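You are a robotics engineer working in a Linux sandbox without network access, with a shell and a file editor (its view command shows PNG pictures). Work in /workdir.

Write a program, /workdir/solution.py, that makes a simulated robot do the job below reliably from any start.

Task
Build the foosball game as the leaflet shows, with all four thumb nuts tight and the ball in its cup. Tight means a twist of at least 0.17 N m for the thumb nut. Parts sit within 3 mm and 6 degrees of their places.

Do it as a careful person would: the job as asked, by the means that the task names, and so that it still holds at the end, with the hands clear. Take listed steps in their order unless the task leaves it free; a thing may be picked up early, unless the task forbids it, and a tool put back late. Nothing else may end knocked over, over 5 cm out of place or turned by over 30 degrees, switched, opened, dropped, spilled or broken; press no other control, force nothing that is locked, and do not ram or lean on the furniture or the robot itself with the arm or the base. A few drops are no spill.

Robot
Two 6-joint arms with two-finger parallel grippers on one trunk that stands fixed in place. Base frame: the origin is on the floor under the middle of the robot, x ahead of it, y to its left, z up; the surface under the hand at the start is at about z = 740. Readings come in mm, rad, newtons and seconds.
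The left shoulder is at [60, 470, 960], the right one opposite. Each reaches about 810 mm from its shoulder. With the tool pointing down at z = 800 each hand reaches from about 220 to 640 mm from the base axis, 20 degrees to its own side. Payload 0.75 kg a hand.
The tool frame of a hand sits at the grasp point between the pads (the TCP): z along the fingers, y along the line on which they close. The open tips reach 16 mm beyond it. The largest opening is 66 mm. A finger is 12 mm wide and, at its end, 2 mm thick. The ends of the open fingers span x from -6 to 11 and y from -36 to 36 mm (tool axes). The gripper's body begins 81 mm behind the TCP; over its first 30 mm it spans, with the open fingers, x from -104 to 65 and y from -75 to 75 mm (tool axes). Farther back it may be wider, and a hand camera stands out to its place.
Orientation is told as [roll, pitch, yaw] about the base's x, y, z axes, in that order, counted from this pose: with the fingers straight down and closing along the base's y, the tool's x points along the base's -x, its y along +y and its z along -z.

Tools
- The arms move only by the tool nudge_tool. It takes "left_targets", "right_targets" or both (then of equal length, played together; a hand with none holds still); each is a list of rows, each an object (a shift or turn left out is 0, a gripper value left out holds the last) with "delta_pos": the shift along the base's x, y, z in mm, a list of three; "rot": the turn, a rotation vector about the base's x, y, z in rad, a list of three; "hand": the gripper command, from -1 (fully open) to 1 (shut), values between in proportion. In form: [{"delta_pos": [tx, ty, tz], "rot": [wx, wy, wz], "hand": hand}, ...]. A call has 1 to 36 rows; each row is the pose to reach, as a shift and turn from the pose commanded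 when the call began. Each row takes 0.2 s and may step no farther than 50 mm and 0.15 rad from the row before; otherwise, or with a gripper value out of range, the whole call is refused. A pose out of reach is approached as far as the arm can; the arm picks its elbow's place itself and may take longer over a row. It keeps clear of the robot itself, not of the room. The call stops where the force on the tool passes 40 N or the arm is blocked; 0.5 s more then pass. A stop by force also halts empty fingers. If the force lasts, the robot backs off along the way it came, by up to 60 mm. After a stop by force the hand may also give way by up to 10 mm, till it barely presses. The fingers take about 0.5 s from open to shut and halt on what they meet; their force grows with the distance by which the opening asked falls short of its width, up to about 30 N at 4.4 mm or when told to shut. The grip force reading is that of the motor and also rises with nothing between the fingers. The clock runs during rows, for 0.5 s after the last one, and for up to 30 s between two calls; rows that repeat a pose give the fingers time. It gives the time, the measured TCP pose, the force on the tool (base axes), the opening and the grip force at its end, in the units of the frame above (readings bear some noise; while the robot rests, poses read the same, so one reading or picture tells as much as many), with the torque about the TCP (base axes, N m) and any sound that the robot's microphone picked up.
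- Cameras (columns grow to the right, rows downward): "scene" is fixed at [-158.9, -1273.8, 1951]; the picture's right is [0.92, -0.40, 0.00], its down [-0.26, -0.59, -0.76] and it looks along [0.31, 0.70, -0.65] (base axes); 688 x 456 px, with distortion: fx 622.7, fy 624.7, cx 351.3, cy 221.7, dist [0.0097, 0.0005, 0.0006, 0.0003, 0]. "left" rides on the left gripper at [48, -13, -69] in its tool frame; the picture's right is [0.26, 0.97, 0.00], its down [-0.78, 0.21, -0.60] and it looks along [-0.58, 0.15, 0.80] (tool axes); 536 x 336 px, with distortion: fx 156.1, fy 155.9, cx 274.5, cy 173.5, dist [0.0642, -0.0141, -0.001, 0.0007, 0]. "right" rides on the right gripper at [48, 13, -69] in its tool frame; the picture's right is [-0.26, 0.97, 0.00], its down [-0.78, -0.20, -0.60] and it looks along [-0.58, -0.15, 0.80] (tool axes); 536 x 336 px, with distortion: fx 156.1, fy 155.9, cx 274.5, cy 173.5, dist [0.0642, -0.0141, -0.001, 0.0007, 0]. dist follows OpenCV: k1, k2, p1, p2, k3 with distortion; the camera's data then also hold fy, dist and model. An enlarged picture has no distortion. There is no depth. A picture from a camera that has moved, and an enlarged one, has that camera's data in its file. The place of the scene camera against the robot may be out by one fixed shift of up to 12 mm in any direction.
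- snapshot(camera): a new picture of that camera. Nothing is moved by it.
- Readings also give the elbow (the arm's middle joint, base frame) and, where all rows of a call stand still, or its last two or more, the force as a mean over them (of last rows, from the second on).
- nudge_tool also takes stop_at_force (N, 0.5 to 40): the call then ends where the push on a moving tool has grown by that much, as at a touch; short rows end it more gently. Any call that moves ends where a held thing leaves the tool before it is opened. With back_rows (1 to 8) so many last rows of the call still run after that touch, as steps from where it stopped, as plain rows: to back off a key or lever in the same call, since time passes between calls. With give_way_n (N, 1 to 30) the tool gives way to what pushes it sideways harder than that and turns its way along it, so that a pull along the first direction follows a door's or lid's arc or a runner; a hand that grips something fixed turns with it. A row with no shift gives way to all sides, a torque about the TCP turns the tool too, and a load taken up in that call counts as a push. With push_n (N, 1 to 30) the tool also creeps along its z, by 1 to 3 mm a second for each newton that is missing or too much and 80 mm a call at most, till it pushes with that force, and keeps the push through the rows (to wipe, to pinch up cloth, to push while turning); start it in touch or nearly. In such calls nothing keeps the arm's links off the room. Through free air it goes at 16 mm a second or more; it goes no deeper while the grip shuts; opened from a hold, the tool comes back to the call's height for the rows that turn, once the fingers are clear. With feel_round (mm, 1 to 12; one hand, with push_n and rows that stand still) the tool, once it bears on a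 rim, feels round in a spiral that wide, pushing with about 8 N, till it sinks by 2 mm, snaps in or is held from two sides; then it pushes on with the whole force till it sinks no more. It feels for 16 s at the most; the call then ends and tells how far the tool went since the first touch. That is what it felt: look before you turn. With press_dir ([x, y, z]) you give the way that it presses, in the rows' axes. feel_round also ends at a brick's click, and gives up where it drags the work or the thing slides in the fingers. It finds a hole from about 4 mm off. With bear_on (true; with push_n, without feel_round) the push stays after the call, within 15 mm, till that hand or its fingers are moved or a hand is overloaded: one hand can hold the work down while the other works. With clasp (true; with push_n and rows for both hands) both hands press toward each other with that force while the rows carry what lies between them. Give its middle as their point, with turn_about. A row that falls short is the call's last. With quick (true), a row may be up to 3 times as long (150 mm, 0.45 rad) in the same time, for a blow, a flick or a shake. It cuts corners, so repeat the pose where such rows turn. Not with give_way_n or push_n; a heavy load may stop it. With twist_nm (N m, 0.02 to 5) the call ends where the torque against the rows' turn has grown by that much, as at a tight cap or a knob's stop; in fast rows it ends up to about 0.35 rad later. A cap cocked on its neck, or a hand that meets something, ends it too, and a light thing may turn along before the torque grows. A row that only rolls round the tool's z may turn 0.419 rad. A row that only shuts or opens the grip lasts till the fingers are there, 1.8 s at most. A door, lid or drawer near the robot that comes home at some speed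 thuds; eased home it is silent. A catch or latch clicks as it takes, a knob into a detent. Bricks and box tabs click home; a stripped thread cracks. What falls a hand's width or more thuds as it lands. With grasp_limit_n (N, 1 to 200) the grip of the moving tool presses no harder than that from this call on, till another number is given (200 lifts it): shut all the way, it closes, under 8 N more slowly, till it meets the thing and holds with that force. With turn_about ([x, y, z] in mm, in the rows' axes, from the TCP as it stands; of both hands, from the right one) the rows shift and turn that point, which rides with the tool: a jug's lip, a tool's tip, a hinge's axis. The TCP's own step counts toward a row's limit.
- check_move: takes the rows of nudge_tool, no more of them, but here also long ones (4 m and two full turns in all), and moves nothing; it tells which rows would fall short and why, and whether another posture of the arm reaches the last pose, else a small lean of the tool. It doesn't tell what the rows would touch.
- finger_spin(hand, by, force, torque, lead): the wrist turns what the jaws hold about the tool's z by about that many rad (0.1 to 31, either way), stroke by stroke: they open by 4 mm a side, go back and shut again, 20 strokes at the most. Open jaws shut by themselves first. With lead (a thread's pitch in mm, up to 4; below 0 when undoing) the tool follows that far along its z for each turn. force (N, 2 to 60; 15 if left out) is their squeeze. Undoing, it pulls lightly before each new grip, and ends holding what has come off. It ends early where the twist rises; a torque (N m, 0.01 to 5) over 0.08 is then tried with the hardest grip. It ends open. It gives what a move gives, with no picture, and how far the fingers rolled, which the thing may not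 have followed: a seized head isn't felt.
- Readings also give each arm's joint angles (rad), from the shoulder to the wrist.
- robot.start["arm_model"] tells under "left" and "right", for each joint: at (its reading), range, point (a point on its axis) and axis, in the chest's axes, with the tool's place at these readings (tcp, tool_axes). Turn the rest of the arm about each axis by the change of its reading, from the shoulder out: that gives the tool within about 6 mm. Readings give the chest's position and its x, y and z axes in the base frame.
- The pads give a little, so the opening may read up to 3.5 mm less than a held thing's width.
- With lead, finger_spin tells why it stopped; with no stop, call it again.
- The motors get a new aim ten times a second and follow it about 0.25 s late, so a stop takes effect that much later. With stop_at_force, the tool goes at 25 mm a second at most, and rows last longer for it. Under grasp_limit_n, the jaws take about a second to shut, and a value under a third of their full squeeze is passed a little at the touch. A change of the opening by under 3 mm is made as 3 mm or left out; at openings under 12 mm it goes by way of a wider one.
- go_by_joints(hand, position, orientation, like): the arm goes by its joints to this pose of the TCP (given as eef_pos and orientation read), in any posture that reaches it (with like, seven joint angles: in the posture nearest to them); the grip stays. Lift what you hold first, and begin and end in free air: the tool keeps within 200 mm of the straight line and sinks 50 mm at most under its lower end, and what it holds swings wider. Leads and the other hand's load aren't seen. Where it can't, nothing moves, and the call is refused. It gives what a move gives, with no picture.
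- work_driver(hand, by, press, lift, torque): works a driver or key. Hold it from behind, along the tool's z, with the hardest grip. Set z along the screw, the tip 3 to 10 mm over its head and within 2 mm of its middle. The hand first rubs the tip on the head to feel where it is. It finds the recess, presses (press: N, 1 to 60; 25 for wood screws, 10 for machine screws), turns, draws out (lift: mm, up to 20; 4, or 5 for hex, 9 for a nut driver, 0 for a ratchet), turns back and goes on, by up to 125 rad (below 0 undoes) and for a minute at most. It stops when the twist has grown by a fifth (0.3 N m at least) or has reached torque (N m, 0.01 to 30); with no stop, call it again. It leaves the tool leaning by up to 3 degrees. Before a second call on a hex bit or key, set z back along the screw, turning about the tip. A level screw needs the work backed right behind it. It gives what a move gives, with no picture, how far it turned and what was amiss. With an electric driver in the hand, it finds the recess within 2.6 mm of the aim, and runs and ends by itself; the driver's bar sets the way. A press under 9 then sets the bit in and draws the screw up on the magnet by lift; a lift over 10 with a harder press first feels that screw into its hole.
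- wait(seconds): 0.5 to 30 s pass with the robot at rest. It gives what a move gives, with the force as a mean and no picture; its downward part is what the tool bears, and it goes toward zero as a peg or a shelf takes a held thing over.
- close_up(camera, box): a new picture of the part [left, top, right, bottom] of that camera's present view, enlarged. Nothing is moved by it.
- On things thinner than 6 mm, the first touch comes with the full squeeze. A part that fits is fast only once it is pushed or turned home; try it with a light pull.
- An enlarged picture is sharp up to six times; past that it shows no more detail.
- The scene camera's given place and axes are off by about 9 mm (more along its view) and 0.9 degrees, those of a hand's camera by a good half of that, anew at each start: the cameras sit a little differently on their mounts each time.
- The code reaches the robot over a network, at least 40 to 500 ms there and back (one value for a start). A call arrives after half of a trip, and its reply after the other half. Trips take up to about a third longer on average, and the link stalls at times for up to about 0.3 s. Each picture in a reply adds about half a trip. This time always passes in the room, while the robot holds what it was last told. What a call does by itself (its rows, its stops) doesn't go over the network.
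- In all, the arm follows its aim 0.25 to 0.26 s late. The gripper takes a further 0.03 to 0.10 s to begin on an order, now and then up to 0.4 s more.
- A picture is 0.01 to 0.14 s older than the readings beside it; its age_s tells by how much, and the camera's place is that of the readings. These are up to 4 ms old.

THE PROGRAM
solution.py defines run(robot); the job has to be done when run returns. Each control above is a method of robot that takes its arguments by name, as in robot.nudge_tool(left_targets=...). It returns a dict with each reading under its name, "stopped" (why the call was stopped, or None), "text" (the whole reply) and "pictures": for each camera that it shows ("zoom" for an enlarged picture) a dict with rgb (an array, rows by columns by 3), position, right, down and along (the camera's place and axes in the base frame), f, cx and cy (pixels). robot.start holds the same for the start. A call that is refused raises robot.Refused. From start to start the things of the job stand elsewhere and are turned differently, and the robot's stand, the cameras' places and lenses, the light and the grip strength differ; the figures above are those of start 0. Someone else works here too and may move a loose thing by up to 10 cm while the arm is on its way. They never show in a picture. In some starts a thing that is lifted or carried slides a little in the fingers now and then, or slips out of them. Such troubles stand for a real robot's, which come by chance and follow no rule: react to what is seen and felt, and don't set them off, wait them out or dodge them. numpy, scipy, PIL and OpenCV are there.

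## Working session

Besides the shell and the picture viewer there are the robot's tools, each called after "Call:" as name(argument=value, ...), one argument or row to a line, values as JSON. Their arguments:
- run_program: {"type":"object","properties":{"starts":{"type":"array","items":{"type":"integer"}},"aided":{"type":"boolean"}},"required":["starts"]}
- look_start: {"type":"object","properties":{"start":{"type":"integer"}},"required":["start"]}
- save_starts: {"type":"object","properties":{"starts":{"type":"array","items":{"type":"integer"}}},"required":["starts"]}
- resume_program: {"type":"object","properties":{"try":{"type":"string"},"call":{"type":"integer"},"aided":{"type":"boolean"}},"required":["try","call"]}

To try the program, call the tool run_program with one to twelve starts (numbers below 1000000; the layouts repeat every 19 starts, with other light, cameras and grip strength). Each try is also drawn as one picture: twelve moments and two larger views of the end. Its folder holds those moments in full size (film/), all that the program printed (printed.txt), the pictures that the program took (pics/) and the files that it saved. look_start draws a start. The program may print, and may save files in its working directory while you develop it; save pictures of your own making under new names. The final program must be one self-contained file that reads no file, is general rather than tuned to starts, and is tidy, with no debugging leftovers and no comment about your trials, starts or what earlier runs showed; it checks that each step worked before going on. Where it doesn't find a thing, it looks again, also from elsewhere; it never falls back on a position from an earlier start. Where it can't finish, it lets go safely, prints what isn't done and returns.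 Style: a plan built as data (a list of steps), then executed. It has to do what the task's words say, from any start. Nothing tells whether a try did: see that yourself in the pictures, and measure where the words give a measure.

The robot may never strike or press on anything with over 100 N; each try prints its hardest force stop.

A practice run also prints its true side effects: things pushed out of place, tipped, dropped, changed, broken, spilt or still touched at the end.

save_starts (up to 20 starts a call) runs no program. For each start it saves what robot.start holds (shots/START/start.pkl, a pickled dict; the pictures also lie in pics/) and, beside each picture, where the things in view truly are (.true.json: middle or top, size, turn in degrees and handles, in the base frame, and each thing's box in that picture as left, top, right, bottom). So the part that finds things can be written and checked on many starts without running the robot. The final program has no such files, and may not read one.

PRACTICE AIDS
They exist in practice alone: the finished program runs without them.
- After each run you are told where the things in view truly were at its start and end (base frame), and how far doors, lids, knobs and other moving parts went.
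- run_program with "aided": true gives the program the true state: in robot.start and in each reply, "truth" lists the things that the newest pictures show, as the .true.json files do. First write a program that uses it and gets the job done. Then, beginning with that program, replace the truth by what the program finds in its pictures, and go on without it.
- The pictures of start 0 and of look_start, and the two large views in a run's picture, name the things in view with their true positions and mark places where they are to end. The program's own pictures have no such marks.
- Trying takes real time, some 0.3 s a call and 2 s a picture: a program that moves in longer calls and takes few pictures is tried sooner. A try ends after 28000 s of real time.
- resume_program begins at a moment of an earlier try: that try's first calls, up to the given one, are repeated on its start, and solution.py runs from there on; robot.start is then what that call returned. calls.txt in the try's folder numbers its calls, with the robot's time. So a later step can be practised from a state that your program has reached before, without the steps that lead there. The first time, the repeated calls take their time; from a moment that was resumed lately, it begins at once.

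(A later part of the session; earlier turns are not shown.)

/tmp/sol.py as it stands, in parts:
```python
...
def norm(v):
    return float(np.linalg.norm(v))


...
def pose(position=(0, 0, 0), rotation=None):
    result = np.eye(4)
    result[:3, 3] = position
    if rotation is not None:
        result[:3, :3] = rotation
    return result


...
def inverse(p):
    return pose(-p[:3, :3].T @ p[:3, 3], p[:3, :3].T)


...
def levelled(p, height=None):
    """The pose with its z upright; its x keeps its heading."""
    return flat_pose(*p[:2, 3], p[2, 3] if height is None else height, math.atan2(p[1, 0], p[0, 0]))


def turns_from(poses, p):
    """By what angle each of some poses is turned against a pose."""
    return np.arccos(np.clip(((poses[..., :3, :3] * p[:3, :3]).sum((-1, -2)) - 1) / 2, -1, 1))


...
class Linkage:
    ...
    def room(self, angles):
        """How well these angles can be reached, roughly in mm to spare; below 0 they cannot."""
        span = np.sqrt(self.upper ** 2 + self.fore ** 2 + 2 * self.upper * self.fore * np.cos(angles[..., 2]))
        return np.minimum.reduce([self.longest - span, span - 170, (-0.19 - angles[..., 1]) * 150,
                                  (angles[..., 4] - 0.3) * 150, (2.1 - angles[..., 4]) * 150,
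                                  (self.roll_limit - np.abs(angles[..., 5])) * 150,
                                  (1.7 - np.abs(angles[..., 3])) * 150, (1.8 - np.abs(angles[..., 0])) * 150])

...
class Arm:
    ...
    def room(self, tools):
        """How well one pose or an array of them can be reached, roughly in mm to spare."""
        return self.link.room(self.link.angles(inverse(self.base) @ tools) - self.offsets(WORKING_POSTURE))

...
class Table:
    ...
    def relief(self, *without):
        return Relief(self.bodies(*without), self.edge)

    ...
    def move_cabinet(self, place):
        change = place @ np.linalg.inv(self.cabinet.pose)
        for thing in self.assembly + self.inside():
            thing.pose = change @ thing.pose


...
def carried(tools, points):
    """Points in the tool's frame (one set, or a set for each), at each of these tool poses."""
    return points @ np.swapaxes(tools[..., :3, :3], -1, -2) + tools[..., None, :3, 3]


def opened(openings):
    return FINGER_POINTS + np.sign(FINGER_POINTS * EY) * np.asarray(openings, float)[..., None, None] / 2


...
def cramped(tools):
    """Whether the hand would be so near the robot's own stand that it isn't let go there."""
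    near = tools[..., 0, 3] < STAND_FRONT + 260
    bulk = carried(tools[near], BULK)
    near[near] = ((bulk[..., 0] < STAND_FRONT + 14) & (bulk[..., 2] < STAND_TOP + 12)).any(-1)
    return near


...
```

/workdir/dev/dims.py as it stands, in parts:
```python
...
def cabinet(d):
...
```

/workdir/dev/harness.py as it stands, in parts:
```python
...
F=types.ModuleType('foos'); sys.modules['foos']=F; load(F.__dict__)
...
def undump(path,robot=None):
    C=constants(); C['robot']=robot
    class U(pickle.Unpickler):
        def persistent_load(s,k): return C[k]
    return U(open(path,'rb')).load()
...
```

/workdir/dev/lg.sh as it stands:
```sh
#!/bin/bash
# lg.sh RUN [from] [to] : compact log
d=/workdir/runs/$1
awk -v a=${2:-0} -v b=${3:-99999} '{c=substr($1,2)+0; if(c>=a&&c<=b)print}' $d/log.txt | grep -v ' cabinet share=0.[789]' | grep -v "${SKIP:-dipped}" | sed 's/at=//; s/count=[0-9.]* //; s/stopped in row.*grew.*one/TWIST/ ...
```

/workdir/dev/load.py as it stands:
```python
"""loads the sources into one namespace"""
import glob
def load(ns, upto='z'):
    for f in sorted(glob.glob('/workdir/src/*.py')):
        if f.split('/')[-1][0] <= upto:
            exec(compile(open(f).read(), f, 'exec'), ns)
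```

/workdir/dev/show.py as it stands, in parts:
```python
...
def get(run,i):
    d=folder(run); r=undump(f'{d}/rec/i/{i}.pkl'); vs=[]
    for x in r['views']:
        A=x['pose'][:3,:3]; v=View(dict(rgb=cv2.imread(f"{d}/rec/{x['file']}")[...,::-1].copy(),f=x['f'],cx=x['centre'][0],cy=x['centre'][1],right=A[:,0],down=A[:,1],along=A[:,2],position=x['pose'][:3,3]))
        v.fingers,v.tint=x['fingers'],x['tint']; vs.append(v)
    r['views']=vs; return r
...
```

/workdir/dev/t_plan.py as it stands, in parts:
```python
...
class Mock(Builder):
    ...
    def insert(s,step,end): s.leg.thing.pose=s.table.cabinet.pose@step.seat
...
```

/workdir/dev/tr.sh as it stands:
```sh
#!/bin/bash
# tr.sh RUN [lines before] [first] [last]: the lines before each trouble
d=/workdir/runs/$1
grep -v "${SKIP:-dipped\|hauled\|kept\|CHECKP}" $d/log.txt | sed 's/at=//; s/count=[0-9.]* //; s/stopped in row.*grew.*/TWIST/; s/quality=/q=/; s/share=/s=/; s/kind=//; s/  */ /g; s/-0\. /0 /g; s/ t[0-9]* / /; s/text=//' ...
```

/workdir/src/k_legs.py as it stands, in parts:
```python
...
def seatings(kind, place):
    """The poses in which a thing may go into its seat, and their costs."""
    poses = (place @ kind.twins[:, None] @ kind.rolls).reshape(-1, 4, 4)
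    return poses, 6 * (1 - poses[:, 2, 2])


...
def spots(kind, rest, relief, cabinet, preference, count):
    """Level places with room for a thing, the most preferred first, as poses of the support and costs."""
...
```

View /tmp/m.png

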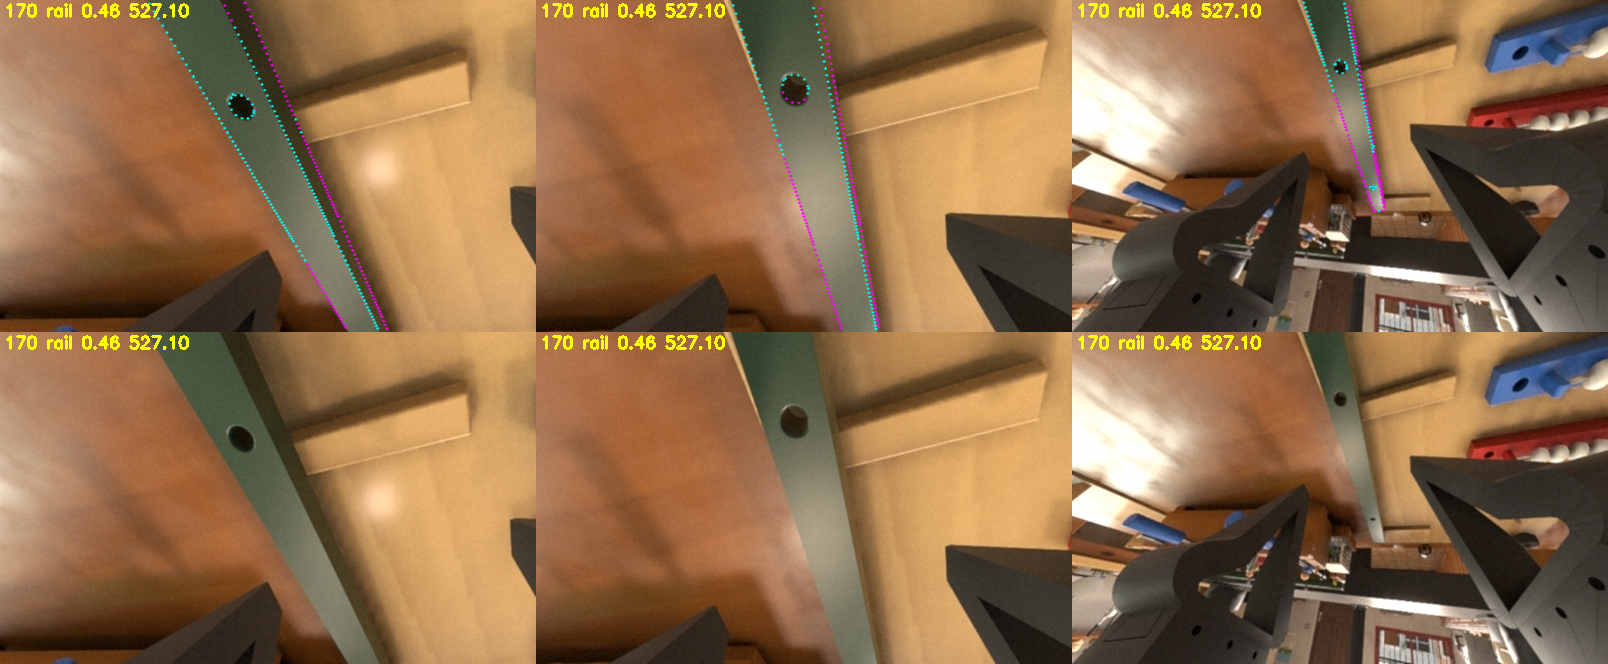

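```bash
cd /workdir && for s in 8 10; do echo == $s; dev/tr.sh 041_start$s 7 1 5; done
```

```text
== 8
c196 #66 mesh side=-1 mesh=0.002 (234.1,19.3,744.1|-37 t1)
c198 #67 goal s=0.67 (235.6,20.4,739.6|-37 t0)
c198 #68 mesh side=1 mesh=0.033 (235.6,20.4,739.6|-37 t0)
c198 leg arm=left cost=0.64 last=True start=(246.0,12.6,791.1|143 t9) end=(455.6,64.1,816.5|-127 t9)
c204 #69 goal s=0.56 (234.6,21.4,740.3|-37 t1)
c207 close in miss=[ 0.53 0.49 -0.08]
c209 shut opening=0.000 miss=[-0.06 -0.09 -0.11 1.16 1.27 -1.19]
c209 trouble the fingers did not get the goal
--
c1315 leg arm=right cost=2.80 last=True start=(546.4,-420.0,767.2|177 t17) end=(262.3,-107.5,820.6|2 t18)
c1319 #349 ball s=0.86 (540.3,-419.4,755.4|-5 t1)
c1322 close in miss=[ 0.13 0.47 -1.27]
c1324 shut opening=17.90 miss=[ 0.05 -0.36 0.72 0.14 0.23 -0.8 ]
c1327 #350 ball s=0.80 (539.1,-419.7,777.9|176 t2)
c1330 #351 ball s=0.85 (268.3,-109.3,840.0|3 t0)
c1330 #352 cabinet s=0.89 (365.3,-102.7,739.4|-87 t0)
c1330 trouble the ball can't be seated as it is held
--
c1336 #353 cabinet s=0.93 (366.7,-102.2,738.4|-87 t0)
c1336 series total=34.45 series=[]
c1340 leg arm=right cost=4.24 last=True start=(266.3,-107.9,822.5|-177 t18) end=(267.5,-106.6,824.6|-177 t18)
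c1344 #355 ball s=0.85 (266.7,-107.5,806.9|3 t1)
c1347 close in miss=[ 0.91 -0.73 0.78]
c1349 shut opening=25.70 miss=[ 0.04 0.01 0.13 -1.42 -0.54 -0.63]
c1349 trouble the fingers did not get the ball
--
c1403 #377 red keeper rod s=0.58 (358.8,1.8,814.9|3 t10)
c1406 close in miss=[-0.4 0.26 1.78]
c1410 #378 cabinet s=0.90 (365.4,-103.5,739.9|-87 t0)
c1410 #379 red keeper rod s=0.61 (358.1,1.4,814.1|3 t8)
c1410 creep creep=[-1.9 0.04 0.4 ]
c1413 #380 cabinet s=0.87 (365.4,-103.4,739.9|-87 t0)
c1413 #381 red keeper rod s=0.42 (358.3,0.5,814.1|3 t2)
c1413 trouble the red keeper rod does not show in its slots
--
c1434 #387 red keeper rod s=0.56 (358.3,1.1,814.5|3 t8)
c1434 creep creep=[-1.75 -0.01 0.83]
c1437 #388 cabinet s=0.90 (365.3,-103.6,739.9|-87 t0)
c1437 #389 red keeper rod s=0.56 (358.1,1.2,814.5|3 t8)
c1437 creep creep=[-1.86 0.03 0.83]
c1440 #390 cabinet s=0.89 (365.3,-103.6,739.8|-87 t0)
c1440 #391 red keeper rod s=0.44 (358.2,0.2,814.1|3 t3)
c1440 trouble the red keeper rod does not show in its slots
--
== 10
c992 wring twist=0.20 opening=22.20
c993 wring twist=0.13 opening=21.40
c994 wring twist=0.11 opening=20.90
c995 wring twist=0.26 opening=20.80
c996 wring twist=0.15 opening=20.40
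c1002 #268 cabinet s=0.43 (383.4,-27.2,738.4|-81 t1)
c1002 #269 thumb nut s=0.082 (470.7,-85.6,834.1|-81 t1)
c1002 trouble the nut is not on its stud
--
c1060 wring twist=0.080 opening=0.000
c1061 wring twist=0.090 opening=0.000
c1062 wring twist=0.12 opening=0.000
c1063 wring twist=0.10 opening=0.000
c1064 wring twist=0.070 opening=0.000
c1065 wring twist=0.030 opening=0.000
c1071 #278 cabinet s=0.21 (393.6,-27.9,740.7|-85 t0)
c1071 trouble the cabinet is not where it was
--
c1124 wring twist=0.080 opening=0.000
c1125 wring twist=0.010 opening=0.000
c1126 wring twist=0.030 opening=0.000
c1127 wring twist=0.060 opening=0.000
c1128 wring twist=0.030 opening=0.000
c1129 wring twist=-0.010 opening=0.000
c1135 #287 cabinet s=0.15 (385.8,-25.3,738.6|-84 t0)
c1135 trouble the cabinet is not where it was
--
c1162 wring twist=0.050 opening=0.000
c1163 wring twist=-0.070 opening=0.000
c1164 wring twist=-0.060 opening=0.000
c1165 wring twist=0.12 opening=0.000
c1166 wring twist=-0.030 opening=0.000
c1167 wring twist=-0.030 opening=0.000
c1173 #291 cabinet s=0.11 (377.5,-25.1,739.1|-87 t0)
c1173 trouble the cabinet is not where it was
--
c1220 wring twist=0.060 opening=0.000
c1221 wring twist=0.050 opening=0.000
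c1222 wring twist=0.060 opening=0.000
c1223 wring twist=0.070 opening=0.000
c1224 wring twist=0.030 opening=0.000
c1225 wring twist=0.040 opening=0.000
c1231 #297 cabinet s=0.15 (376.2,-34.0,738.0|-87 t0)
c1231 trouble the cabinet is not where it was
--
```

```bash
cd /workdir && SKIP='dipped\|hauled\|kept' W=130 dev/lg.sh 041_start10 935 1075 | awk '/wring/{printf "%s/%s ",substr($4,7),substr($5,9); next}{print}' 
```

```text
c940 t1360 #261 thumb nut s=0.90 (465.0,-97.6,836.9|-85 t0)
c944 t1368 nut height=3.75 miss=[ 0.04 0.06 0.22 0.07 0.01 -0.15] opening=21.80
c945 t1372 stroke stopped=False angle=2.79 moment=[0.0, 0.16, 0.05]
c951 t1378 #263 thumb nut s=0.90 (465.0,-97.5,836.3|-85 t0)
c954 t1384 nut height=2.96 miss=[ 0.13 0.08 -0.07 0.52 0.39 -1.88] opening=21.50
c955 t1388 stroke stopped=False angle=2.79 moment=[-0.26, 0.33, 0.04]
c961 t1394 #265 thumb nut s=0.88 (465.1,-97.8,835.5|-85 t0)
c963 t1398 nut height=1.74 miss=[-0.1 -0.07 -0.16 0.15 -0.18 -0.12] opening=21.70
c964 t1402 stroke stopped=False angle=2.79 moment=[-0.33, 0.16, 0.0]
c970 t1408 #267 thumb nut s=0.87 (465.0,-97.9,834.3|-85 t0)
c973 t1414 nut height=1.14 miss=[ 0.02 -0.04 -0.23 0.31 0.08 0.21] opening=21.80
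-0.020/21.50 0.000/21.50 0.000/21.50 -0.040/21.50 0.070/21.50 0.020/21.50 0.040/21.50 0.030/21.50 0.080/21.40 0.060/21.40 0.050/21.40 0.040/21.40 0.19/21.50 0.20/21.40 0.26/21.50 0.32/21.70 0.26/22.20 0.23/22.60 0.20/22.20 0.13/21.40 0.11/20.90 0.26/20.80 0.15/20.40 c1002 t1440 #268 cabinet s=0.43 (383.4,-27.2,738.4|-81 t1)
c1002 t1440 #269 thumb nut s=0.082 (470.7,-85.6,834.1|-81 t1)
c1002 t1440 trouble text=the nut is not on its stud
c1013 t1456 #273 thumb nut s=0.84 (475.1,-81.7,833.2|-80 t1)
c1013 t1456 seated miss=[[0.3, 0.1, -1.0], [0.3, 0.1, -0.6]]
c1013 t1456 series total=20.88 series=[[1, 330, 1]]
c1020 t1471 close in miss=[ 0.06 -2.66 -0.62]
c1021 t1473 close in miss=[ 0.87 -0.54 -1.89]
c1023 t1476 pin opening=5.30
c1025 t1478 pull pin=1 shift=[12.99 -7.5 0. ] gone=[13.76 -4.09 0.24] opening=5.30 to=(394.9,-26.5,740.0|-82 t0)
c1026 t1478 series total=16.76 series=[]
c1033 t1494 #277 thumb nut s=0.87 (478.9,-86.4,833.3|-83 t0)
c1036 t1499 nut height=-0.27 miss=[-0.08 0.14 -0.18 0.4 0.52 -1.8 ] opening=21.40
0.15/22.00 0.31/22.30 0.29/22.40 0.23/22.70 0.25/22.70 0.070/21.70 0.080/21.00 0.22/20.80 0.17/20.40 0.18/19.80 -0.020/17.90 0.10/16.60 0.14/15.70 0.21/15.40 c1051 t1513 reply stopped=stopped in row 1 (right hand): the held thing left the tool; the commanded pose is now the measured one 
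0.000/0.000 c1052 t1514 reply stopped=stopped in row 1 (right hand): the held thing left the tool; the commanded pose is now the measured one 
-0.030/0.000 0.060/0.000 0.080/0.000 0.14/0.000 0.11/0.000 0.080/0.000 0.040/0.000 0.000/0.000 0.080/0.000 0.090/0.000 0.12/0.000 0.10/0.000 0.070/0.000 0.030/0.000 c1071 t1531 #278 cabinet s=0.21 (393.6,-27.9,740.7|-85 t0)
c1071 t1531 trouble text=the cabinet is not where it was
```

```bash
cd /workdir && for s in 2 8 12 4 10; do echo == $s; grep -E ' wring | nut height| stroke |trouble' runs/041_start$s/log.txt | awk '/wring/{printf "%d/%s ",substr($4,7)*100,substr($5,10,3); next} / nut height/{h=substr($4,8); if(h<1.7) printf "\n h%s: ",h; next} /stroke/{if($4=="stopped=True") printf "[STOP %s]", $5; next} {printf "\nTROUBLE"}' | cut -c1-260; done
```

```text
== 2

 h1.33: 8/2.2 10/2.2 7/2.2 6/2.2 2/2.2 4/2.2 6/2.2 10/2.2 3/2.2 1/2.2 0/2.2 -2/2.2 5/2.2 1/2.2 1/2.2 6/2.2 
 h0.80: 4/2.7 6/2.7 -2/2.7 7/2.7 4/2.7 8/2.7 6/2.7 7/2.7 2/2.4 5/2.4 9/2.4 3/2.4 12/2.2 37/1.1 51/1.1 
 h0.62: 1/2.0 3/1.8 3/1.8 2/1.8 4/1.8 2/1.3 4/1.3 4/1.3 0/1.3 -1/1.3 4/1.3 14/1.3 36/1.1 46/1.3 
TROUBLE
TROUBLE
TROUBLE
 h1.44: 7/2.9 8/2.9 9/2.9 6/2.9 -2/2.9 5/2.9 2/2.9 7/2.9 3/2.9 8/2.9 6/2.9 11/2.9 4/2.9 2/2.9 5/2.9 10/2.9 
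 h0.72: 9/2.4 6/2.4 6/2.4 10/2.4 -1/2.4 -1/2.4 0/2.4 12/2.4 -1/2.4 6/2.4 1/2.4 -3/2.4 -3/2.2 -1/2.2 -2/2.2 2/2.2 
 h-0.50: 8/1.8 10/1.6 10/1.6 2/1.6 1/1.3 -1/1.3 11/1.3 4/1.3 2/1.3 4/1.3 8/1.3 21/1.3 30/1.3 42/1.3 
 h0.62: 12/1.6 5/1.3 7/1.3 3/1.3 8/1.3 10/1.3 3/1.3 3/1.3 5/1.3 2/1.3 1/1.3 7/1.3 15/1.3 47/1.3 
== 8

TROUBLE
 h1.04: 7/1.6 8/1.6 -3/1.6 -4/1.6 1/1.6 6/1.6 -2/1.6 6/1.6 2/1.6 7/1.6 -1/1.6 2/1.6 5/1.6 1/1.6 5/1.6 8/1.6 
 h0.047: 0/1.6 1/1.6 -1/1.6 4/1.6 4/1.6 0/1.6 -1/1.6 8/1.6 8/1.6 -2/1.6 6/1.6 4/1.6 22/1.3 35/1.3 33/1.6 
 h1.49: 10/1.3 -2/1.3 4/1.3 -8/1.3 -4/1.3 0/1.3 1/1.3 6/1.3 7/1.3 10/1.3 14/1.3 8/1.3 11/1.3 11/1.3 10/1.3 -2/1.3 
 h0.54: 4/1.6 -2/1.6 -5/1.6 -1/1.6 6/1.6 -1/1.6 9/1.6 9/1.6 7/1.6 11/1.6 13/1.6 12/1.6 -1/1.6 10/1.6 9/1.6 -7/1.6 
 h-0.21: -4/2.1 -10/1.6 -4/1.6 0/1.6 1/1.6 11/1.6 7/1.6 -1/1.6 10/1.6 14/1.6 8/1.6 23/1.6 32/1.6 42/1.3 
 h0.91: 3/1.6 5/1.6 10/1.6 7/1.6 6/1.6 2/1.6 5/1.6 1/1.6 6/1.6 1/1.6 -1/1.6 8/1.6 28/1.6 34/1.3 41/1.6 
 h1.54: 5/1.6 -1/1.6 -3/1.6 -3/1.6 -4/1.6 -5/1.6 13/1.6 13/1.6 -4/1.6 -3/1.6 -4/1.6 -4/1.6 13/1.6 2/1.6 6/1.6 9/1.6 
 h0.90: -4/2.1 2/2.1 -8/1.6 -7/1.6 0/1.6 2/1.6 4/1.6 11/1.6 9/1.6 7/1.6 18/1.3 11/1.3 5/1.6 7/1.6 9/1.6 10/1.6 21/1.3 34/1.3 36/1.6 
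TROUBLE
TROUBLE
TROUBLE
TROUBLE
TROUBLE
TROUBLE
TROUBLE
== 12

TROUBLE
TROUBLE
TROUBLE
 h1.27: 0/1.8 3/1.8 3/1.8 4/1.8 2/1.6 9/1.3 -3/1.3 3/1.3 5/1.3 3/1.3 4/1.3 -3/1.3 4/1.3 0/1.3 0/1.3 5/1.3 
 h0.55: -3/1.8 -7/1.6 3/1.3 0/1.3 5/1.3 5/1.3 0/1.3 1/1.3 6/1.3 7/1.3 -2/1.3 7/1.3 5/1.3 25/1.3 47/1.3 
 h1.24: 5/1.8 6/1.8 7/1.6 6/1.6 3/1.6 9/1.3 2/1.3 5/1.3 6/1.3 5/1.3 -1/1.3 4/1.3 1/1.3 -4/1.3 3/1.3 2/1.3 
 h0.63: 3/1.3 3/1.3 2/1.3 4/1.3 4/1.3 9/1.3 5/1.3 0/1.3 6/1.3 9/1.3 3/1.3 15/1.3 33/1.3 48/1.3 
TROUBLE
 h1.48: 5/1.3 6/1.3 8/1.3 5/1.3 8/1.3 4/1.3 2/1.3 11/1.3 5/1.3 10/1.3 -3/1.3 3/1.3 -5/1.3 0/1.3 -1/1.3 0/1.3 
 h0.71: 4/1.6 7/1.3 7/1.3 8/1.3 9/1.3 8/1.3 7/1.3 7/1.3 2/1.3 3/1.3 -8/1.3 -2/1.3 30/1.3 36/1.3 
TROUBLE
 h1.38: 7/2.1 5/2.1 3/1.8 3/1.6 0/1.6 5/1.3 4/1.3 3/1.3 4/1.3 4/1.3 3/1.3 7/1.3 7/1.3 0/1.3 -2/1.3 -2/1.3 
 h0.70: 8/1.6 6/1.6 1/1.6 7/1.6 4/1.3 8/1.3 3/1.3 1/1.3 7/1.3 0/1.3 5/1.3 5/1.3 28/1.3 36/1.3 42/1.3 
== 4

TROUBLE
 h1.01: -1/1.6 0/1.3 4/1.3 1/1.3 0/1.3 10/1.3 8/1.3 5/1.3 4/1.3 7/1.3 -1/1.3 12/1.3 28/1.3 31/1.3 36/1.6 
 h0.36: -8/2.2 -7/2.2 -3/2.2 -6/2.2 5/2.2 -7/2.2 1/2.2 2/1.6 3/1.3 9/1.3 9/1.3 1/1.3 7/1.3 -9/1.3 -1/1.3 -5/1.3 
 h-0.026: -1/1.3 2/1.3 0/1.3 -6/1.3 7/1.3 -6/1.3 7/1.3 9/1.3 10/1.3 4/1.3 12/1.3 32/1.3 40/1.6 
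 h1.25: 1/1.3 -4/1.3 -1/1.3 0/1.3 7/1.3 5/1.3 0/1.3 7/1.3 8/1.3 0/1.3 4/1.3 7/1.3 7/1.3 9/1.3 3/1.3 8/1.3 
 h0.24: 6/1.6 2/1.3 5/1.3 3/1.3 8/1.3 2/1.3 -1/1.3 10/1.3 5/1.3 8/1.3 -1/1.3 8/1.3 5/1.3 26/1.3 37/1.3 41/1.6 
 h1.28: 3/1.3 9/1.3 4/1.3 6/1.3 6/1.3 5/1.3 6/1.3 5/1.3 2/1.3 6/1.3 2/1.3 -3/1.3 1/1.3 6/1.3 3/1.3 12/1.3 
 h0.41: 9/1.3 4/1.3 8/1.3 2/1.3 3/1.3 2/1.3 6/1.3 5/1.3 8/1.3 7/1.3 3/1.3 6/1.3 1/1.3 7/1.3 31/1.3 36/1.3 
== 10

 h1.51: 1/1.6 -1/1.5 7/1.5 -1/1.5 1/1.5 -1/1.5 1/1.5 4/1.5 6/1.5 4/1.4 5/1.4 3/1.4 8/1.4 6/1.4 4/1.4 2/1.4 
 h0.47: 2/1.5 -1/1.5 5/1.5 6/1.5 0/1.5 -1/1.5 0/1.5 4/1.5 7/1.5 2/1.4 7/1.4 8/1.4 6/1.4 28/1.5 31/1.6 26/2.2 30/2.6 
 h1.36: 2/1.5 -2/1.5 -1/1.5 2/1.5 3/1.5 2/1.5 2/1.5 5/1.5 2/1.5 3/1.4 3/1.4 3/1.4 1/1.4 6/1.4 5/1.4 3/1.4 
 h0.66: 3/1.6 2/1.5 -1/1.4 7/1.4 -1/1.4 3/1.4 3/1.4 7/1.4 9/1.4 2/1.4 6/1.4 3/1.4 8/1.4 7/1.4 9/1.4 5/1.4 
 h-0.13: 4/1.5 4/1.4 -2/1.4 7/1.4 6/1.4 5/1.4 4/1.4 4/1.4 3/1.4 4/1.4 6/1.4 3/1.4 6/1.4 43/1.6 45/1.7 
 h1.14: -2/1.5 0/1.5 0/1.5 -4/1.5 7/1.5 2/1.5 4/1.5 3/1.5 8/1.4 6/1.4 5/1.4 4/1.4 19/1.5 20/1.4 26/1.5 32/1.7 26/2.2 23/2.6 20/2.2 13/1.4 11/0.9 26/0.8 15/0.4 
TROUBLE
 h-0.27: 15/2.0 31/2.3 28/2.4 23/2.7 25/2.7 7/1.7 8/1.0 22/0.8 17/0.4 18/9.8 -2/7.9 10/6.6 14/5.7 21/5.4 0/.00 -3/.00 6/.00 8/.00 14/.00 11/.00 8/.00 4/.00 0/.00 8/.00 9/.00 12/.00 10/.00 7/.00 3/.00 
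TROUBLE
 h-0.62: 11/2.1 9/0.6 4/4.6 3/.00 1/.00 3/.00 3/.00 -4/.00 1/.00 6/.00 8/.00 1/.00 3/.00 6/.00 3/.00 -1/.00 
TROUBLE
 h-0.29: 0/2.7 20/0.9 23/0.3 -4/8.0 -2/6.6 9/5.4 1/.00 5/.00 5/.00 4/.00 1/.00 -7/.00 3/.00 8/.00 5/.00 5/.00 -7/.00 -6/.00 12/.00 -3/.00 -3/.00 
TROUBLE
 h-0.19: 4/2.6 21/1.1 15/0.3 -10/7.8 -1/6.4 2/5.1 8/3.6 -3/.00 -4/.00 6/.00 5/.00 2/.00 -2/.00 4/.00 6/.00 5/.00 6/.00 7/.00 3/.00 4/.00 
TROUBLE
 h0.074: 19/3.0 5/2.6 0/2.0 17/1.6 36/1.7 34/2.4 
 h1.38: 6/1.4 3/1.4 2/1.4 0/1.4 5/1.4 1/1.4 4/1.4 8/1.4 7/1.4 2/1.4 1/1.4 4/1.4 1/1.4 5/1.4 0/1.4 2/1.4 
 h0.42: 1/1.5 3/1.5 4/1.5 3/1.5 5/1.5 3/1.5 0/1.5 1/1.5 5/1.4 1/1.4 1/1.4 0/1.4 2/1.4 28/1.5 33/1.6 28/2.1 30/2.4 
TROUBLE
TROUBLE
```

```bash
cd /workdir && grep -H -E ' #[0-9]+ (goal|rail|thumb nut|ball|[a-z]+ [a-z]+ (rod|bar)) share' runs/041_*/log.txt | sed -E 's#runs/041_start([0-9]+)/log.txt:c[0-9]+ t[0-9]+ #\1 #; s/share=//; s/ count=([0-9]+).*/ \1/; s/(red|blue) (keeper|forward|score) //; s/thumb //' | awk '{k=$3; s=$4; n[k]++; if(s<0.56) L[k]=L[k] sprintf(" %s%s:%.2f",$1,$2,s)} END{for(k in n) print k, n[k], L[k]}' | cut -c1-900; SKIP='dipped\|hauled\|kept' W=150 dev/lg.sh 041_start8 1326 1360;  python3 dev/show.py 041_start8 69,381,391 0.75
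```

```text
rod 309  10#386:0.45 10#392:0.42 10#428:0.51 2#424:0.53 8#381:0.42 8#385:0.55 8#391:0.44 8#401:0.41 8#407:0.55 8#411:0.44 8#445:0.43
ball 28 
nut 357  10#269:0.08 12#317:0.00 12#335:0.12 2#307:0.35 2#311:0.07
rail 84  1#170:0.46 1#176:0.46 1#184:0.47 1#189:0.46 1#195:0.44 1#201:0.44 1#208:0.46 12#216:0.53 12#220:0.52 12#222:0.52 12#224:0.54
goal 137  8#65:0.44
bar 70  8#312:0.53 8#314:0.55
c1327 t1898 #350 ball s=0.80 (539.1,-419.7,777.9|176 t2)
c1330 t1906 #351 ball s=0.85 (268.3,-109.3,840.0|3 t0)
c1330 t1906 trouble text=the ball can't be seated as it is held
c1336 t1917 series total=34.45 series=[]
c1340 t1921 leg arm=right cost=4.24 last=True start=(266.3,-107.9,822.5|-177 t18) end=(267.5,-106.6,824.6|-177 t18)
c1344 t1926 #355 ball s=0.85 (266.7,-107.5,806.9|3 t1)
c1347 t1931 close in miss=[ 0.91 -0.73 0.78]
c1349 t1934 shut opening=25.70 miss=[ 0.04 0.01 0.13 -1.42 -0.54 -0.63]
c1349 t1934 trouble text=the fingers did not get the ball
c1360 t1948 #359 ball s=0.81 (268.0,-107.2,807.0|-177 t0)
c1360 t1948 seated miss=[[1.1, 0.1, 0.0], [1.1, 0.1, 0.0]]
```

View /tmp/m.png

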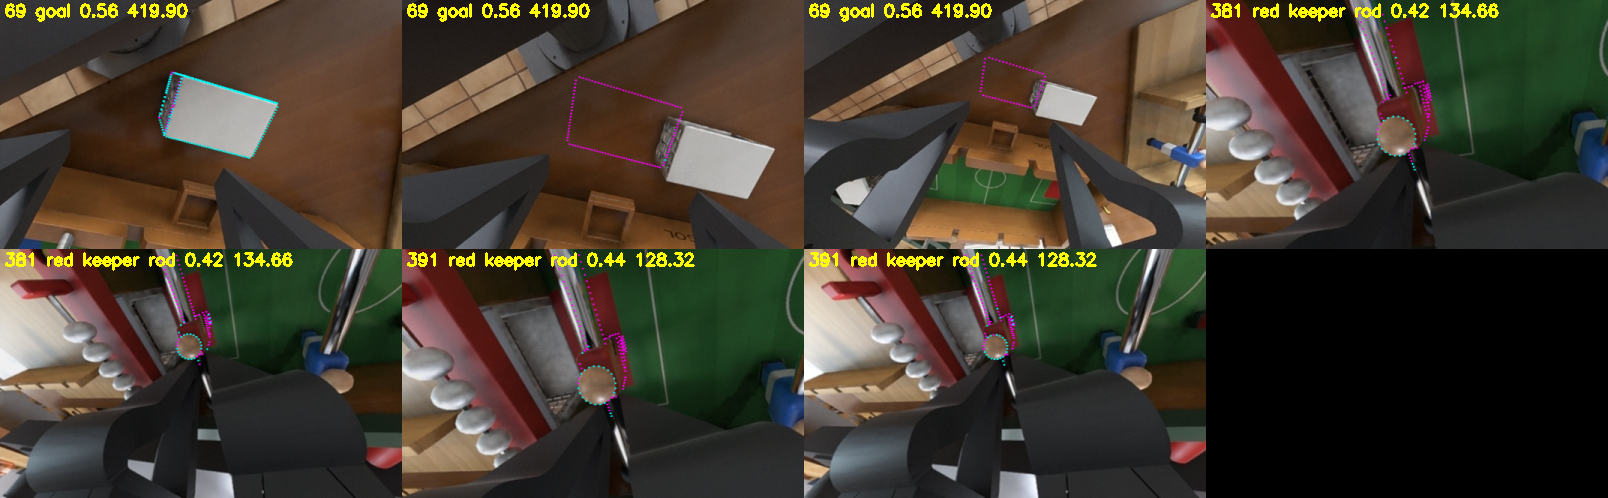

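```bash
cd /workdir && ls runs/041_start8/*.pkl | tr '\n' ' ' | sed 's#runs/041_start8/##g'; cat > /tmp/t8.py <<'E'
import sys; sys.path.insert(0,'/workdir/dev')
from show import *
import harness as H
H.F.record=lambda *a,**k:None
ck=sorted(int(f.split('ck')[-1][:-4]) for f in glob.glob('/workdir/runs/041_start8/ck*.pkl'))
c=max(k for k in ck if k<1330)
b=undump('/workdir/runs/041_start8/ck%d.pkl'%c)
r=get('041_start8',351); v=r['views'][0]; arm=b.arms[1]
tool=v.pose@inverse(arm.mount); ball=r['bodies'][0][1]
b.table.move_cabinet(levelled(get('041_start8',352)['bodies'][0][1],TABLE))
hold=inverse(tool)@ball; print(hold.round(2))
th=[t for t in b.table.loose if t.kind is BALL][0]; rel=b.table.relief(th)
poses,costs=seatings(BALL,b.table.cabinet.pose@PLAN[-1].release)
tools=poses@inverse(hold)
print('turn',np.degrees(turns_from(poses,ball)).round()); print('room',arm.room(tools).round()); print('cramp',cramped(tools)*1); 
for o in (29,23):
    f=carried(tools,opened(np.full(len(tools),o)))
    print(o,'tips',rel.gap(f[:,:TIP_POINTS]).round(1)); print('fing',rel.gap(f).round())
print('body',rel.gap(carried(tools,BODY_POINTS),8).round())
sp=spots(BALL,0,rel,b.table.cabinet.pose,lambda p:np.linalg.norm(p-ball[:2,3],axis=1),150)
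print(len(sp),[tuple(s[0][:3,3].round().astype(int).tolist()) for s in sp[:12]])
E
python3 /tmp/t8.py
```

```text
ck1112.pkl ck1152.pkl ck1310.pkl ck1361.pkl ck1533.pkl ck156.pkl ck1565.pkl ck282.pkl ck322.pkl ck362.pkl ck402.pkl ck443.pkl ck484.pkl ck528.pkl ck62.pkl ck673.pkl ck834.pkl ck966.pkl [[ 0.95  0.01  0.3   5.66]
 [ 0.01 -1.    0.01  0.69]
 [ 0.3  -0.   -0.95  5.67]
 [ 0.    0.    0.    1.  ]]
turn [ 90.  75.  60.  45.  30.  15.   0.  15.  30.  45.  60.  75.  90. 105. 120. 135. 150. 165. 180. 165. 150. 135. 120. 105.]
room [ 83.  87.  92.  89.  87.  83.  66.  49.  35.  25. -18.  27.  39.  54.  71.  87. 104.  97.  91.  86.  82.  80.  79.  80.]
cramp [0 0 0 0 0 0 0 0 0 0 0 0 0 0 0 0 0 0 0 0 0 0 0 0]
29 tips [-36.8 -36.8 -36.6 -35.  -33.5  -5.2  -2.1  -3.7 -33.2 -34.8 -36.4 -36.5 -36.6 -36.7 -36.6 -36.6 -36.4  -5.2  -3.7  -5.4 -36.6 -36.7 -36.8 -36.8]
fing [-37. -37. -37. -35. -33.  -5.  -2.  -4. -33. -35. -36. -37. -37. -37. -37. -37. -36. -33. -23. -33. -37. -37. -37. -37.]
23 tips [-36.6 -36.5 -34.9 -33.5 -33.4  -5.4  -5.4  -5.4 -33.2 -33.3 -34.8 -36.3 -36.4 -36.5 -36.5 -36.5  -5.4  -5.4  -5.4  -5.4 -36.5 -36.6 -36.7 -36.7]
fing [-37. -37. -35. -33. -33.  -5.  -5.  -5. -33. -33. -35. -36. -36. -36. -36. -37. -33. -33. -23. -29. -36. -37. -37. -37.]
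body [28. 28. 28. 28. 38. 41. 41. 41. 34. 28. 28. 28. 28. 28. 28. 28. 28. 28. 32. 28. 28. 28. 28. 28.]
150 [(235, -84, 740), (235, -91, 740), (256, -168, 740), (326, -105, 768), (319, -112, 768), (228, -91, 740), (228, -112, 740), (228, -105, 740), (319, -105, 768), (242, -168, 740), (235, -112, 740), (235, -98, 740)]
```

```bash
cd /workdir && for s in 2 12 4; do echo == $s; dev/tr.sh 041_start$s 6 1 5 | cut -c1-125; done; python3 dev/show.py 041_start8 350n,351n,041_start2:307,311,041_start12:317n,335n 0.75
```

```text
== 2
c1082 dip aim=[ 1.47 -0.5 0.01] tried=[-0.38 -0.41 0.01] height=1.31
c1083 dip aim=[ 1.47 -0.5 0.01] tried=[ 1.97 -0.95 0.01] height=2.41
c1084 peck height=-0.15 offset=[ 3.02 -1.13 0. ]
c1086 #292 thumb nut s=0.70 (294.3,134.0,845.3|80 t1)
c1086 #293 cabinet s=0.69 (357.6,47.0,740.4|-100 t0)
c1086 seen height=0.095 offset=[ 3.75 -1.35 0. ]
c1086 trouble the thumb nut would not go in
--
c1101 #300 refound thumb nut q=0.030 (264.2,-331.9,744.8|26 t3)
c1101 #302 refound ball q=0.030 (532.1,-316.5,757.9|-8 t0)
c1101 #304 refound red score bar q=0.030 (442.7,-308.8,750.3|-91 t18)
c1101 #306 refound blue score bar q=0.030 (485.5,-315.9,750.2|-94 t13)
c1101 leg arm=left cost=1.81 last=True start=(301.8,157.4,854.4|147 t16) end=(291.5,137.9,859.4|-85 t27)
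c1105 #307 thumb nut s=0.35 (305.7,155.0,838.5|-13 t43)
c1105 trouble the thumb nut is not as it was
--
c1110 #308 cabinet s=0.92 (357.5,47.3,739.7|-100 t0)
c1110 series total=16.35 series=[]
c1114 #310 refound thumb nut q=0.61 (317.8,135.2,794.6|173 t36)
c1114 leg arm=left cost=2.70 last=True start=(329.6,131.6,813.1|171 t18) end=(291.6,129.2,862.2|-115 t18)
c1118 #311 thumb nut s=0.070 (312.7,137.4,800.3|174 t41)
c1118 trouble the thumb nut is not as it was
--
== 12
c400 #96 cabinet s=0.91 (431.3,174.8,740.6|89 t1)
c400 seen height=-4.17 offset=[ 0.03 -0.47 -0.01]
c407 #97 cabinet s=0.84 (431.3,174.7,740.7|89 t0)
c410 #98 cabinet s=0.67 (431.4,175.0,739.6|89 t0)
c410 #99 goal s=0.69 (434.1,322.6,767.0|87 t8)
c410 seated miss=[[-4.0, 1.1, 4.4], [-4.4, 0.3, -0.3]]
c410 trouble the goal is not in its seat
--
c499 #132 cabinet s=0.81 (432.0,173.6,740.0|89 t0)
c499 seen height=-4.55 offset=[-1.6 0.27 0. ]
c506 #133 cabinet s=0.88 (432.2,173.6,740.0|89 t0)
c509 #134 cabinet s=0.83 (432.4,174.4,739.2|89 t0)
c509 #135 red forward rod s=0.75 (435.7,209.4,814.7|179 t9)
c509 seated miss=[[-2.5, -0.1, 0.8], [-2.5, -0.1, 1.1]]
c509 trouble the red forward rod is not in its seat
--
c587 #162 cabinet s=0.80 (432.5,173.8,740.2|89 t0)
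c587 seen height=-5.79 offset=[-1.15 0.23 0. ]
c594 #163 cabinet s=0.87 (432.7,173.9,740.2|89 t0)
c597 #164 cabinet s=0.77 (433.5,174.7,741.1|89 t0)
c597 #165 red keeper rod s=0.73 (434.8,69.5,814.3|179 t10)
c597 seated miss=[[-3.5, -0.5, 0.3], [-3.5, 0.8, 1.0]]
c597 trouble the red keeper rod is not in its seat
--
c1173 wring twist=0.33 opening=21.30
c1174 wring twist=0.48 opening=21.30
c1178 TRUTH off=red forward rod [1, 1, 0] t9; red keeper rod [1, -2, 0] t9; blue keeper rod [-2, -2, 0] t9; blue forward rod 
c1178 series total=37.92 series=[]
c1183 leg arm=right cost=3.00 last=False start=(410.9,-308.5,758.5|79 t1) end=(368.8,-18.4,758.4|-108 t0)
c1187 #317 thumb nut s=0.001 (411.5,-306.3,740.2|19 t2)
c1187 trouble the thumb nut is not as it was
--
c1364 wring twist=0.30 opening=21.30
c1365 wring twist=0.36 opening=21.30
c1369 TRUTH off=red forward rod [1, 1, 0] t9; red keeper rod [1, -3, 0] t9; blue keeper rod [-2, -3, 0] t9; blue forward rod 
c1369 series total=29.95 series=[]
c1374 #365 refound thumb nut q=0.30 (799.0,-528.2,783.4|17 t89)
c1378 #367 refound thumb nut q=0.31 (672.0,-491.2,767.1|-98 t85)
c1378 trouble the thumb nut is not where it was
--
== 4
c292 #71 cabinet s=0.82 (429.8,-9.8,739.5|135 t0)
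c295 close in miss=[-0.61 -2.16 -2.28]
c296 close in miss=[-1. 0.15 -0.96]
c298 pin opening=4.80
c302 pull pin=4 shift=[-15. -25.98 0. ] gone=[-14.67 -27.5 -0.1 ] opening=4.80 to=(423.1,-24.3,740.0|129 t0)
c303 #72 cabinet s=0.39 (423.4,-23.8,739.7|129 t0)
c303 trouble the cabinet is not where it was
--
```

View /tmp/m.png

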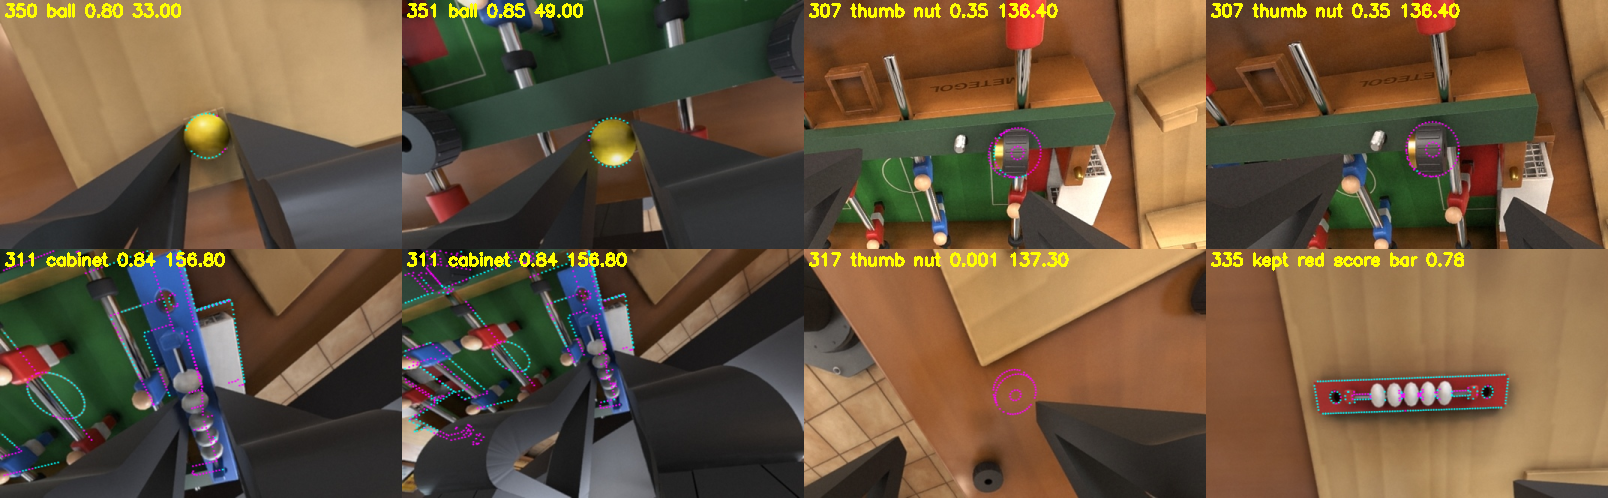

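```bash
cd /workdir && SKIP='hauled\|kept' W=175 dev/lg.sh 041_start2 1045 1100
```

```text
c1045 t1392 #274 thumb nut s=0.71 (294.5,132.6,845.4|80 t0)
c1045 t1392 seen height=0.058 offset=[ 2.41 -1.78 0. ]
c1046 t1394 dipped miss=[ 0.02 -0.3 -0.19 0.63 0.66 0.28] joints=[ 0.09 0.07 -0.16 -0.63 -0.11 0.59] side=[1, 1, 1, 1, -1, -1] bias=[ 0.15 0.13 -0.76 -0.68 0.53 0.66]
c1046 t1394 dip aim=[-0.26 1.12 0 ] tried=[ 0.51 0.53 -0.01] height=2.80
c1047 t1396 peck height=0.021 offset=[ 0.72 1.02 0 ]
c1049 t1396 #276 thumb nut s=0.69 (291.9,131.5,845.4|80 t0)
c1049 t1396 #277 cabinet s=0.69 (357.8,47.1,740.6|-100 t0)
c1049 t1396 seen height=-0.012 offset=[0.8 0.69 0. ]
c1050 t1398 dipped miss=[ 0.2 -0.01 0.3 -0.11 1.11 0.93] joints=[-0.03 0.08 -0.26 0.4 0.07 -0.56] side=[1, 1, 1, 1, -1, -1] bias=[ 0.12 0.1 -0.7 -0.43 0.57 0.43]
c1050 t1398 dip aim=[-0.58 -0.87 -0.01] tried=[ 0.54 -0.54 -0.01] height=3.46
c1051 t1400 dipped miss=[-0.35 -0.17 0.03 -0.13 -0.78 -0.69] joints=[ 0.06 0.01 0.01 -0.51 0.21 0.31] side=[1, 1, 1, 1, -1, -1] bias=[ 0.13 0.07 -0.59 -0.59 0.55 0.65]
c1051 t1400 dip aim=[-0.58 -0.87 -0.01] tried=[-1.45 -0.94 -0.01] height=1.77
c1052 t1402 peck height=-0.70 offset=[-0.24 -1.07 -0.01]
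c1054 t1402 #278 thumb nut s=0.69 (293.3,130.1,844.8|79 t1)
c1054 t1402 seen height=-0.22 offset=[-0.44 -0.93 -0.01]
c1055 t1404 dipped miss=[ 0.16 0.2 0.08 1.01 0.62 -0.76] joints=[-0.17 0.25 -0.27 0.6 0.02 -0.56] side=[1, 1, 1, 1, -1, -1] bias=[ 0.1 0.07 -0.6 -0.38 0.46 0.53]
c1055 t1404 dip aim=[-0.5 1.17 0 ] tried=[ 0.33 0.35 0 ] height=1.75
c1056 t1406 dipped miss=[ 0.04 0.22 -0.09 -0.8 -0.26 -0.06] joints=[ 0.02 -0.09 0.18 0.23 -0.05 0.02] side=[1, 1, 1, 1, -1, -1] bias=[ 0.17 -0.03 -0.49 -0.62 0.45 0.75]
c1056 t1406 dip aim=[-0.5 1.17 0 ] tried=[-0.9 1.95 0 ] height=2.44
c1057 t1408 peck height=-0.094 offset=[-1.27 2.13 0 ]
c1059 t1408 #280 thumb nut s=0.69 (290.3,130.2,844.5|80 t0)
c1059 t1408 #281 cabinet s=0.68 (357.9,47.1,740.4|-100 t0)
c1059 t1408 seen height=-0.54 offset=[-0.82 2.09 0 ]
c1060 t1410 dipped miss=[-0.09 0.21 0.02 0.15 -0.61 0.17] joints=[-0.09 -0.03 -0.02 0.26 0.26 -0.19] side=[1, 1, 1, 1, -1, -1] bias=[ 0.16 0.01 -0.56 -0.72 0.47 0.75]
c1060 t1410 dip aim=[-0.24 -1.31 0.01] tried=[-0.85 -1.52 0.01] height=2.65
c1061 t1412 peck height=-0.22 offset=[ 0.48 -1.74 0.01]
c1063 t1412 #282 thumb nut s=0.70 (294.0,130.7,845.1|80 t1)
c1063 t1412 seen height=-0.045 offset=[ 0.25 -1.4 0.01]
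c1064 t1414 dipped miss=[-0.04 0.14 0.2 0.54 1.33 1.81] joints=[-0.07 0.22 -0.81 0.2 0.73 -0.24] side=[1, 1, 1, 1, -1, -1] bias=[ 0.2 0.02 -0.55 -0.82 0.37 0.82]
c1064 t1414 dip aim=[ 1.51 -0.1 -0.01] tried=[ 2.88 -0.35 0 ] height=4.31
c1065 t1417 dipped miss=[ 0.27 -0.01 -0.28 -0.93 -0.55 -1. ] joints=[ 0.1 -0.23 0.75 0.03 -0.82 0.25] side=[1, 1, 1, 1, -1, -1] bias=[ 0.23 -0.09 -0.14 -0.92 -0.01 0.94]
c1065 t1417 dip aim=[ 1.51 -0.1 -0.01] tried=[ 0.88 0.71 -0.01] height=1.53
c1066 t1418 dipped miss=[ 0.32 -0.16 0.2 -0.43 0.14 0.41] joints=[ 0.01 -0.18 0.39 0.32 -0.52 -0.49] side=[1, 1, 1, 1, -1, -1] bias=[ 0.2 0. -0.44 -0.93 0.32 0.84]
c1066 t1418 dip aim=[ 1.51 -0.1 -0.01] tried=[ 1.66 0.34 0 ] height=2.95
c1067 t1420 peck height=0.18 offset=[ 2.47 0.85 0 ]
c1069 t1420 #284 thumb nut s=0.72 (292.3,133.0,845.4|79 t0)
c1069 t1420 seen height=0.16 offset=[ 2.61 0.53 -0.01]
c1070 t1423 dipped miss=[-0.01 0.1 0.09 -0.69 0.16 0.22] joints=[ 0.03 -0.01 -0.03 0.16 0.11 -0.12] side=[1, 1, 1, 1, -1, -1] bias=[ 0.19 0.07 -0.59 -1.06 0.53 1.04]
c1070 t1423 dip aim=[-1.02 0.8 0. ] tried=[-0.99 1.55 0.01] height=2.72
c1071 t1424 peck height=0.038 offset=[-0.01 1.51 0. ]
c1073 t1424 #286 thumb nut s=0.68 (290.9,130.9,845.1|80 t0)
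c1073 t1424 #287 cabinet s=0.69 (357.8,47.2,740.6|-100 t0)
c1073 t1424 seen height=-0.18 offset=[-0.23 1.58 0. ]
c1074 t1427 dipped miss=[-0.24 -0.31 -0.07 -0.37 0.1 -1.55] joints=[ 0.17 0.14 -0.01 -0.76 -0.11 0.61] side=[1, 1, 1, 1, -1, -1] bias=[ 0.18 0.08 -0.58 -1.12 0.49 1.09]
c1074 t1427 dip aim=[ 0.06 -1.59 0 ] tried=[ 0.06 -1.29 -0.01] height=0.93
c1075 t1428 peck height=-0.47 offset=[-0.05 -1.22 -0.01]
c1077 t1428 #288 thumb nut s=0.71 (293.8,130.4,845.2|79 t1)
c1077 t1428 seen height=0.017 offset=[ 0. -1.46 0 ]
c1078 t1431 dipped miss=[-0.11 -0.13 -0.14 0.35 0.32 1.66] joints=[ 0.06 -0.05 -0.29 -0.55 0.32 0.57] side=[1, 1, 1, 1, -1, -1] bias=[ 0.11 0.02 -0.58 -0.81 0.53 0.84]
c1078 t1431 dip aim=[-1.19 0.29 0. ] tried=[-0.85 -0.06 0 ] height=4.16
c1079 t1432 peck height=0.010 offset=[ 0.01 -0.42 0. ]
c1081 t1432 #290 thumb nut s=0.69 (292.5,130.3,844.8|80 t1)
c1081 t1432 seen height=-0.22 offset=[-0.36 -0.09 0. ]
c1082 t1435 dipped miss=[ 0.04 0.19 0.08 -0.36 -1.83 -1.17] joints=[-0.12 -0.25 0.72 0.6 -0.36 -0.61] side=[1, 1, 1, 1, -1, -1] bias=[ 0.08 0.04 -0.45 -0.57 0.4 0.59]
c1082 t1435 dip aim=[ 1.47 -0.5 0.01] tried=[-0.38 -0.41 0.01] height=1.31
c1083 t1437 dipped miss=[-0.17 -0.11 0.04 0.51 0.45 -0.08] joints=[ 0.01 0.19 -0.4 -0.32 0.31 0.19] side=[1, 1, 1, 1, -1, -1] bias=[ 0.14 0.17 -0.81 -0.86 0.57 0.89]
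c1083 t1437 dip aim=[ 1.47 -0.5 0.01] tried=[ 1.97 -0.95 0.01] height=2.41
c1084 t1439 peck height=-0.15 offset=[ 3.02 -1.13 0. ]
c1086 t1439 #292 thumb nut s=0.70 (294.3,134.0,845.3|80 t1)
c1086 t1439 #293 cabinet s=0.69 (357.6,47.0,740.4|-100 t0)
c1086 t1439 seen height=0.095 offset=[ 3.75 -1.35 0. ]
c1086 t1439 trouble text=the thumb nut would not go in
c1093 t1454 series total=10.16 series=[]
c1097 t1459 #296 refound thumb nut q=0.43 (301.4,170.4,850.4|-58 t81)
```

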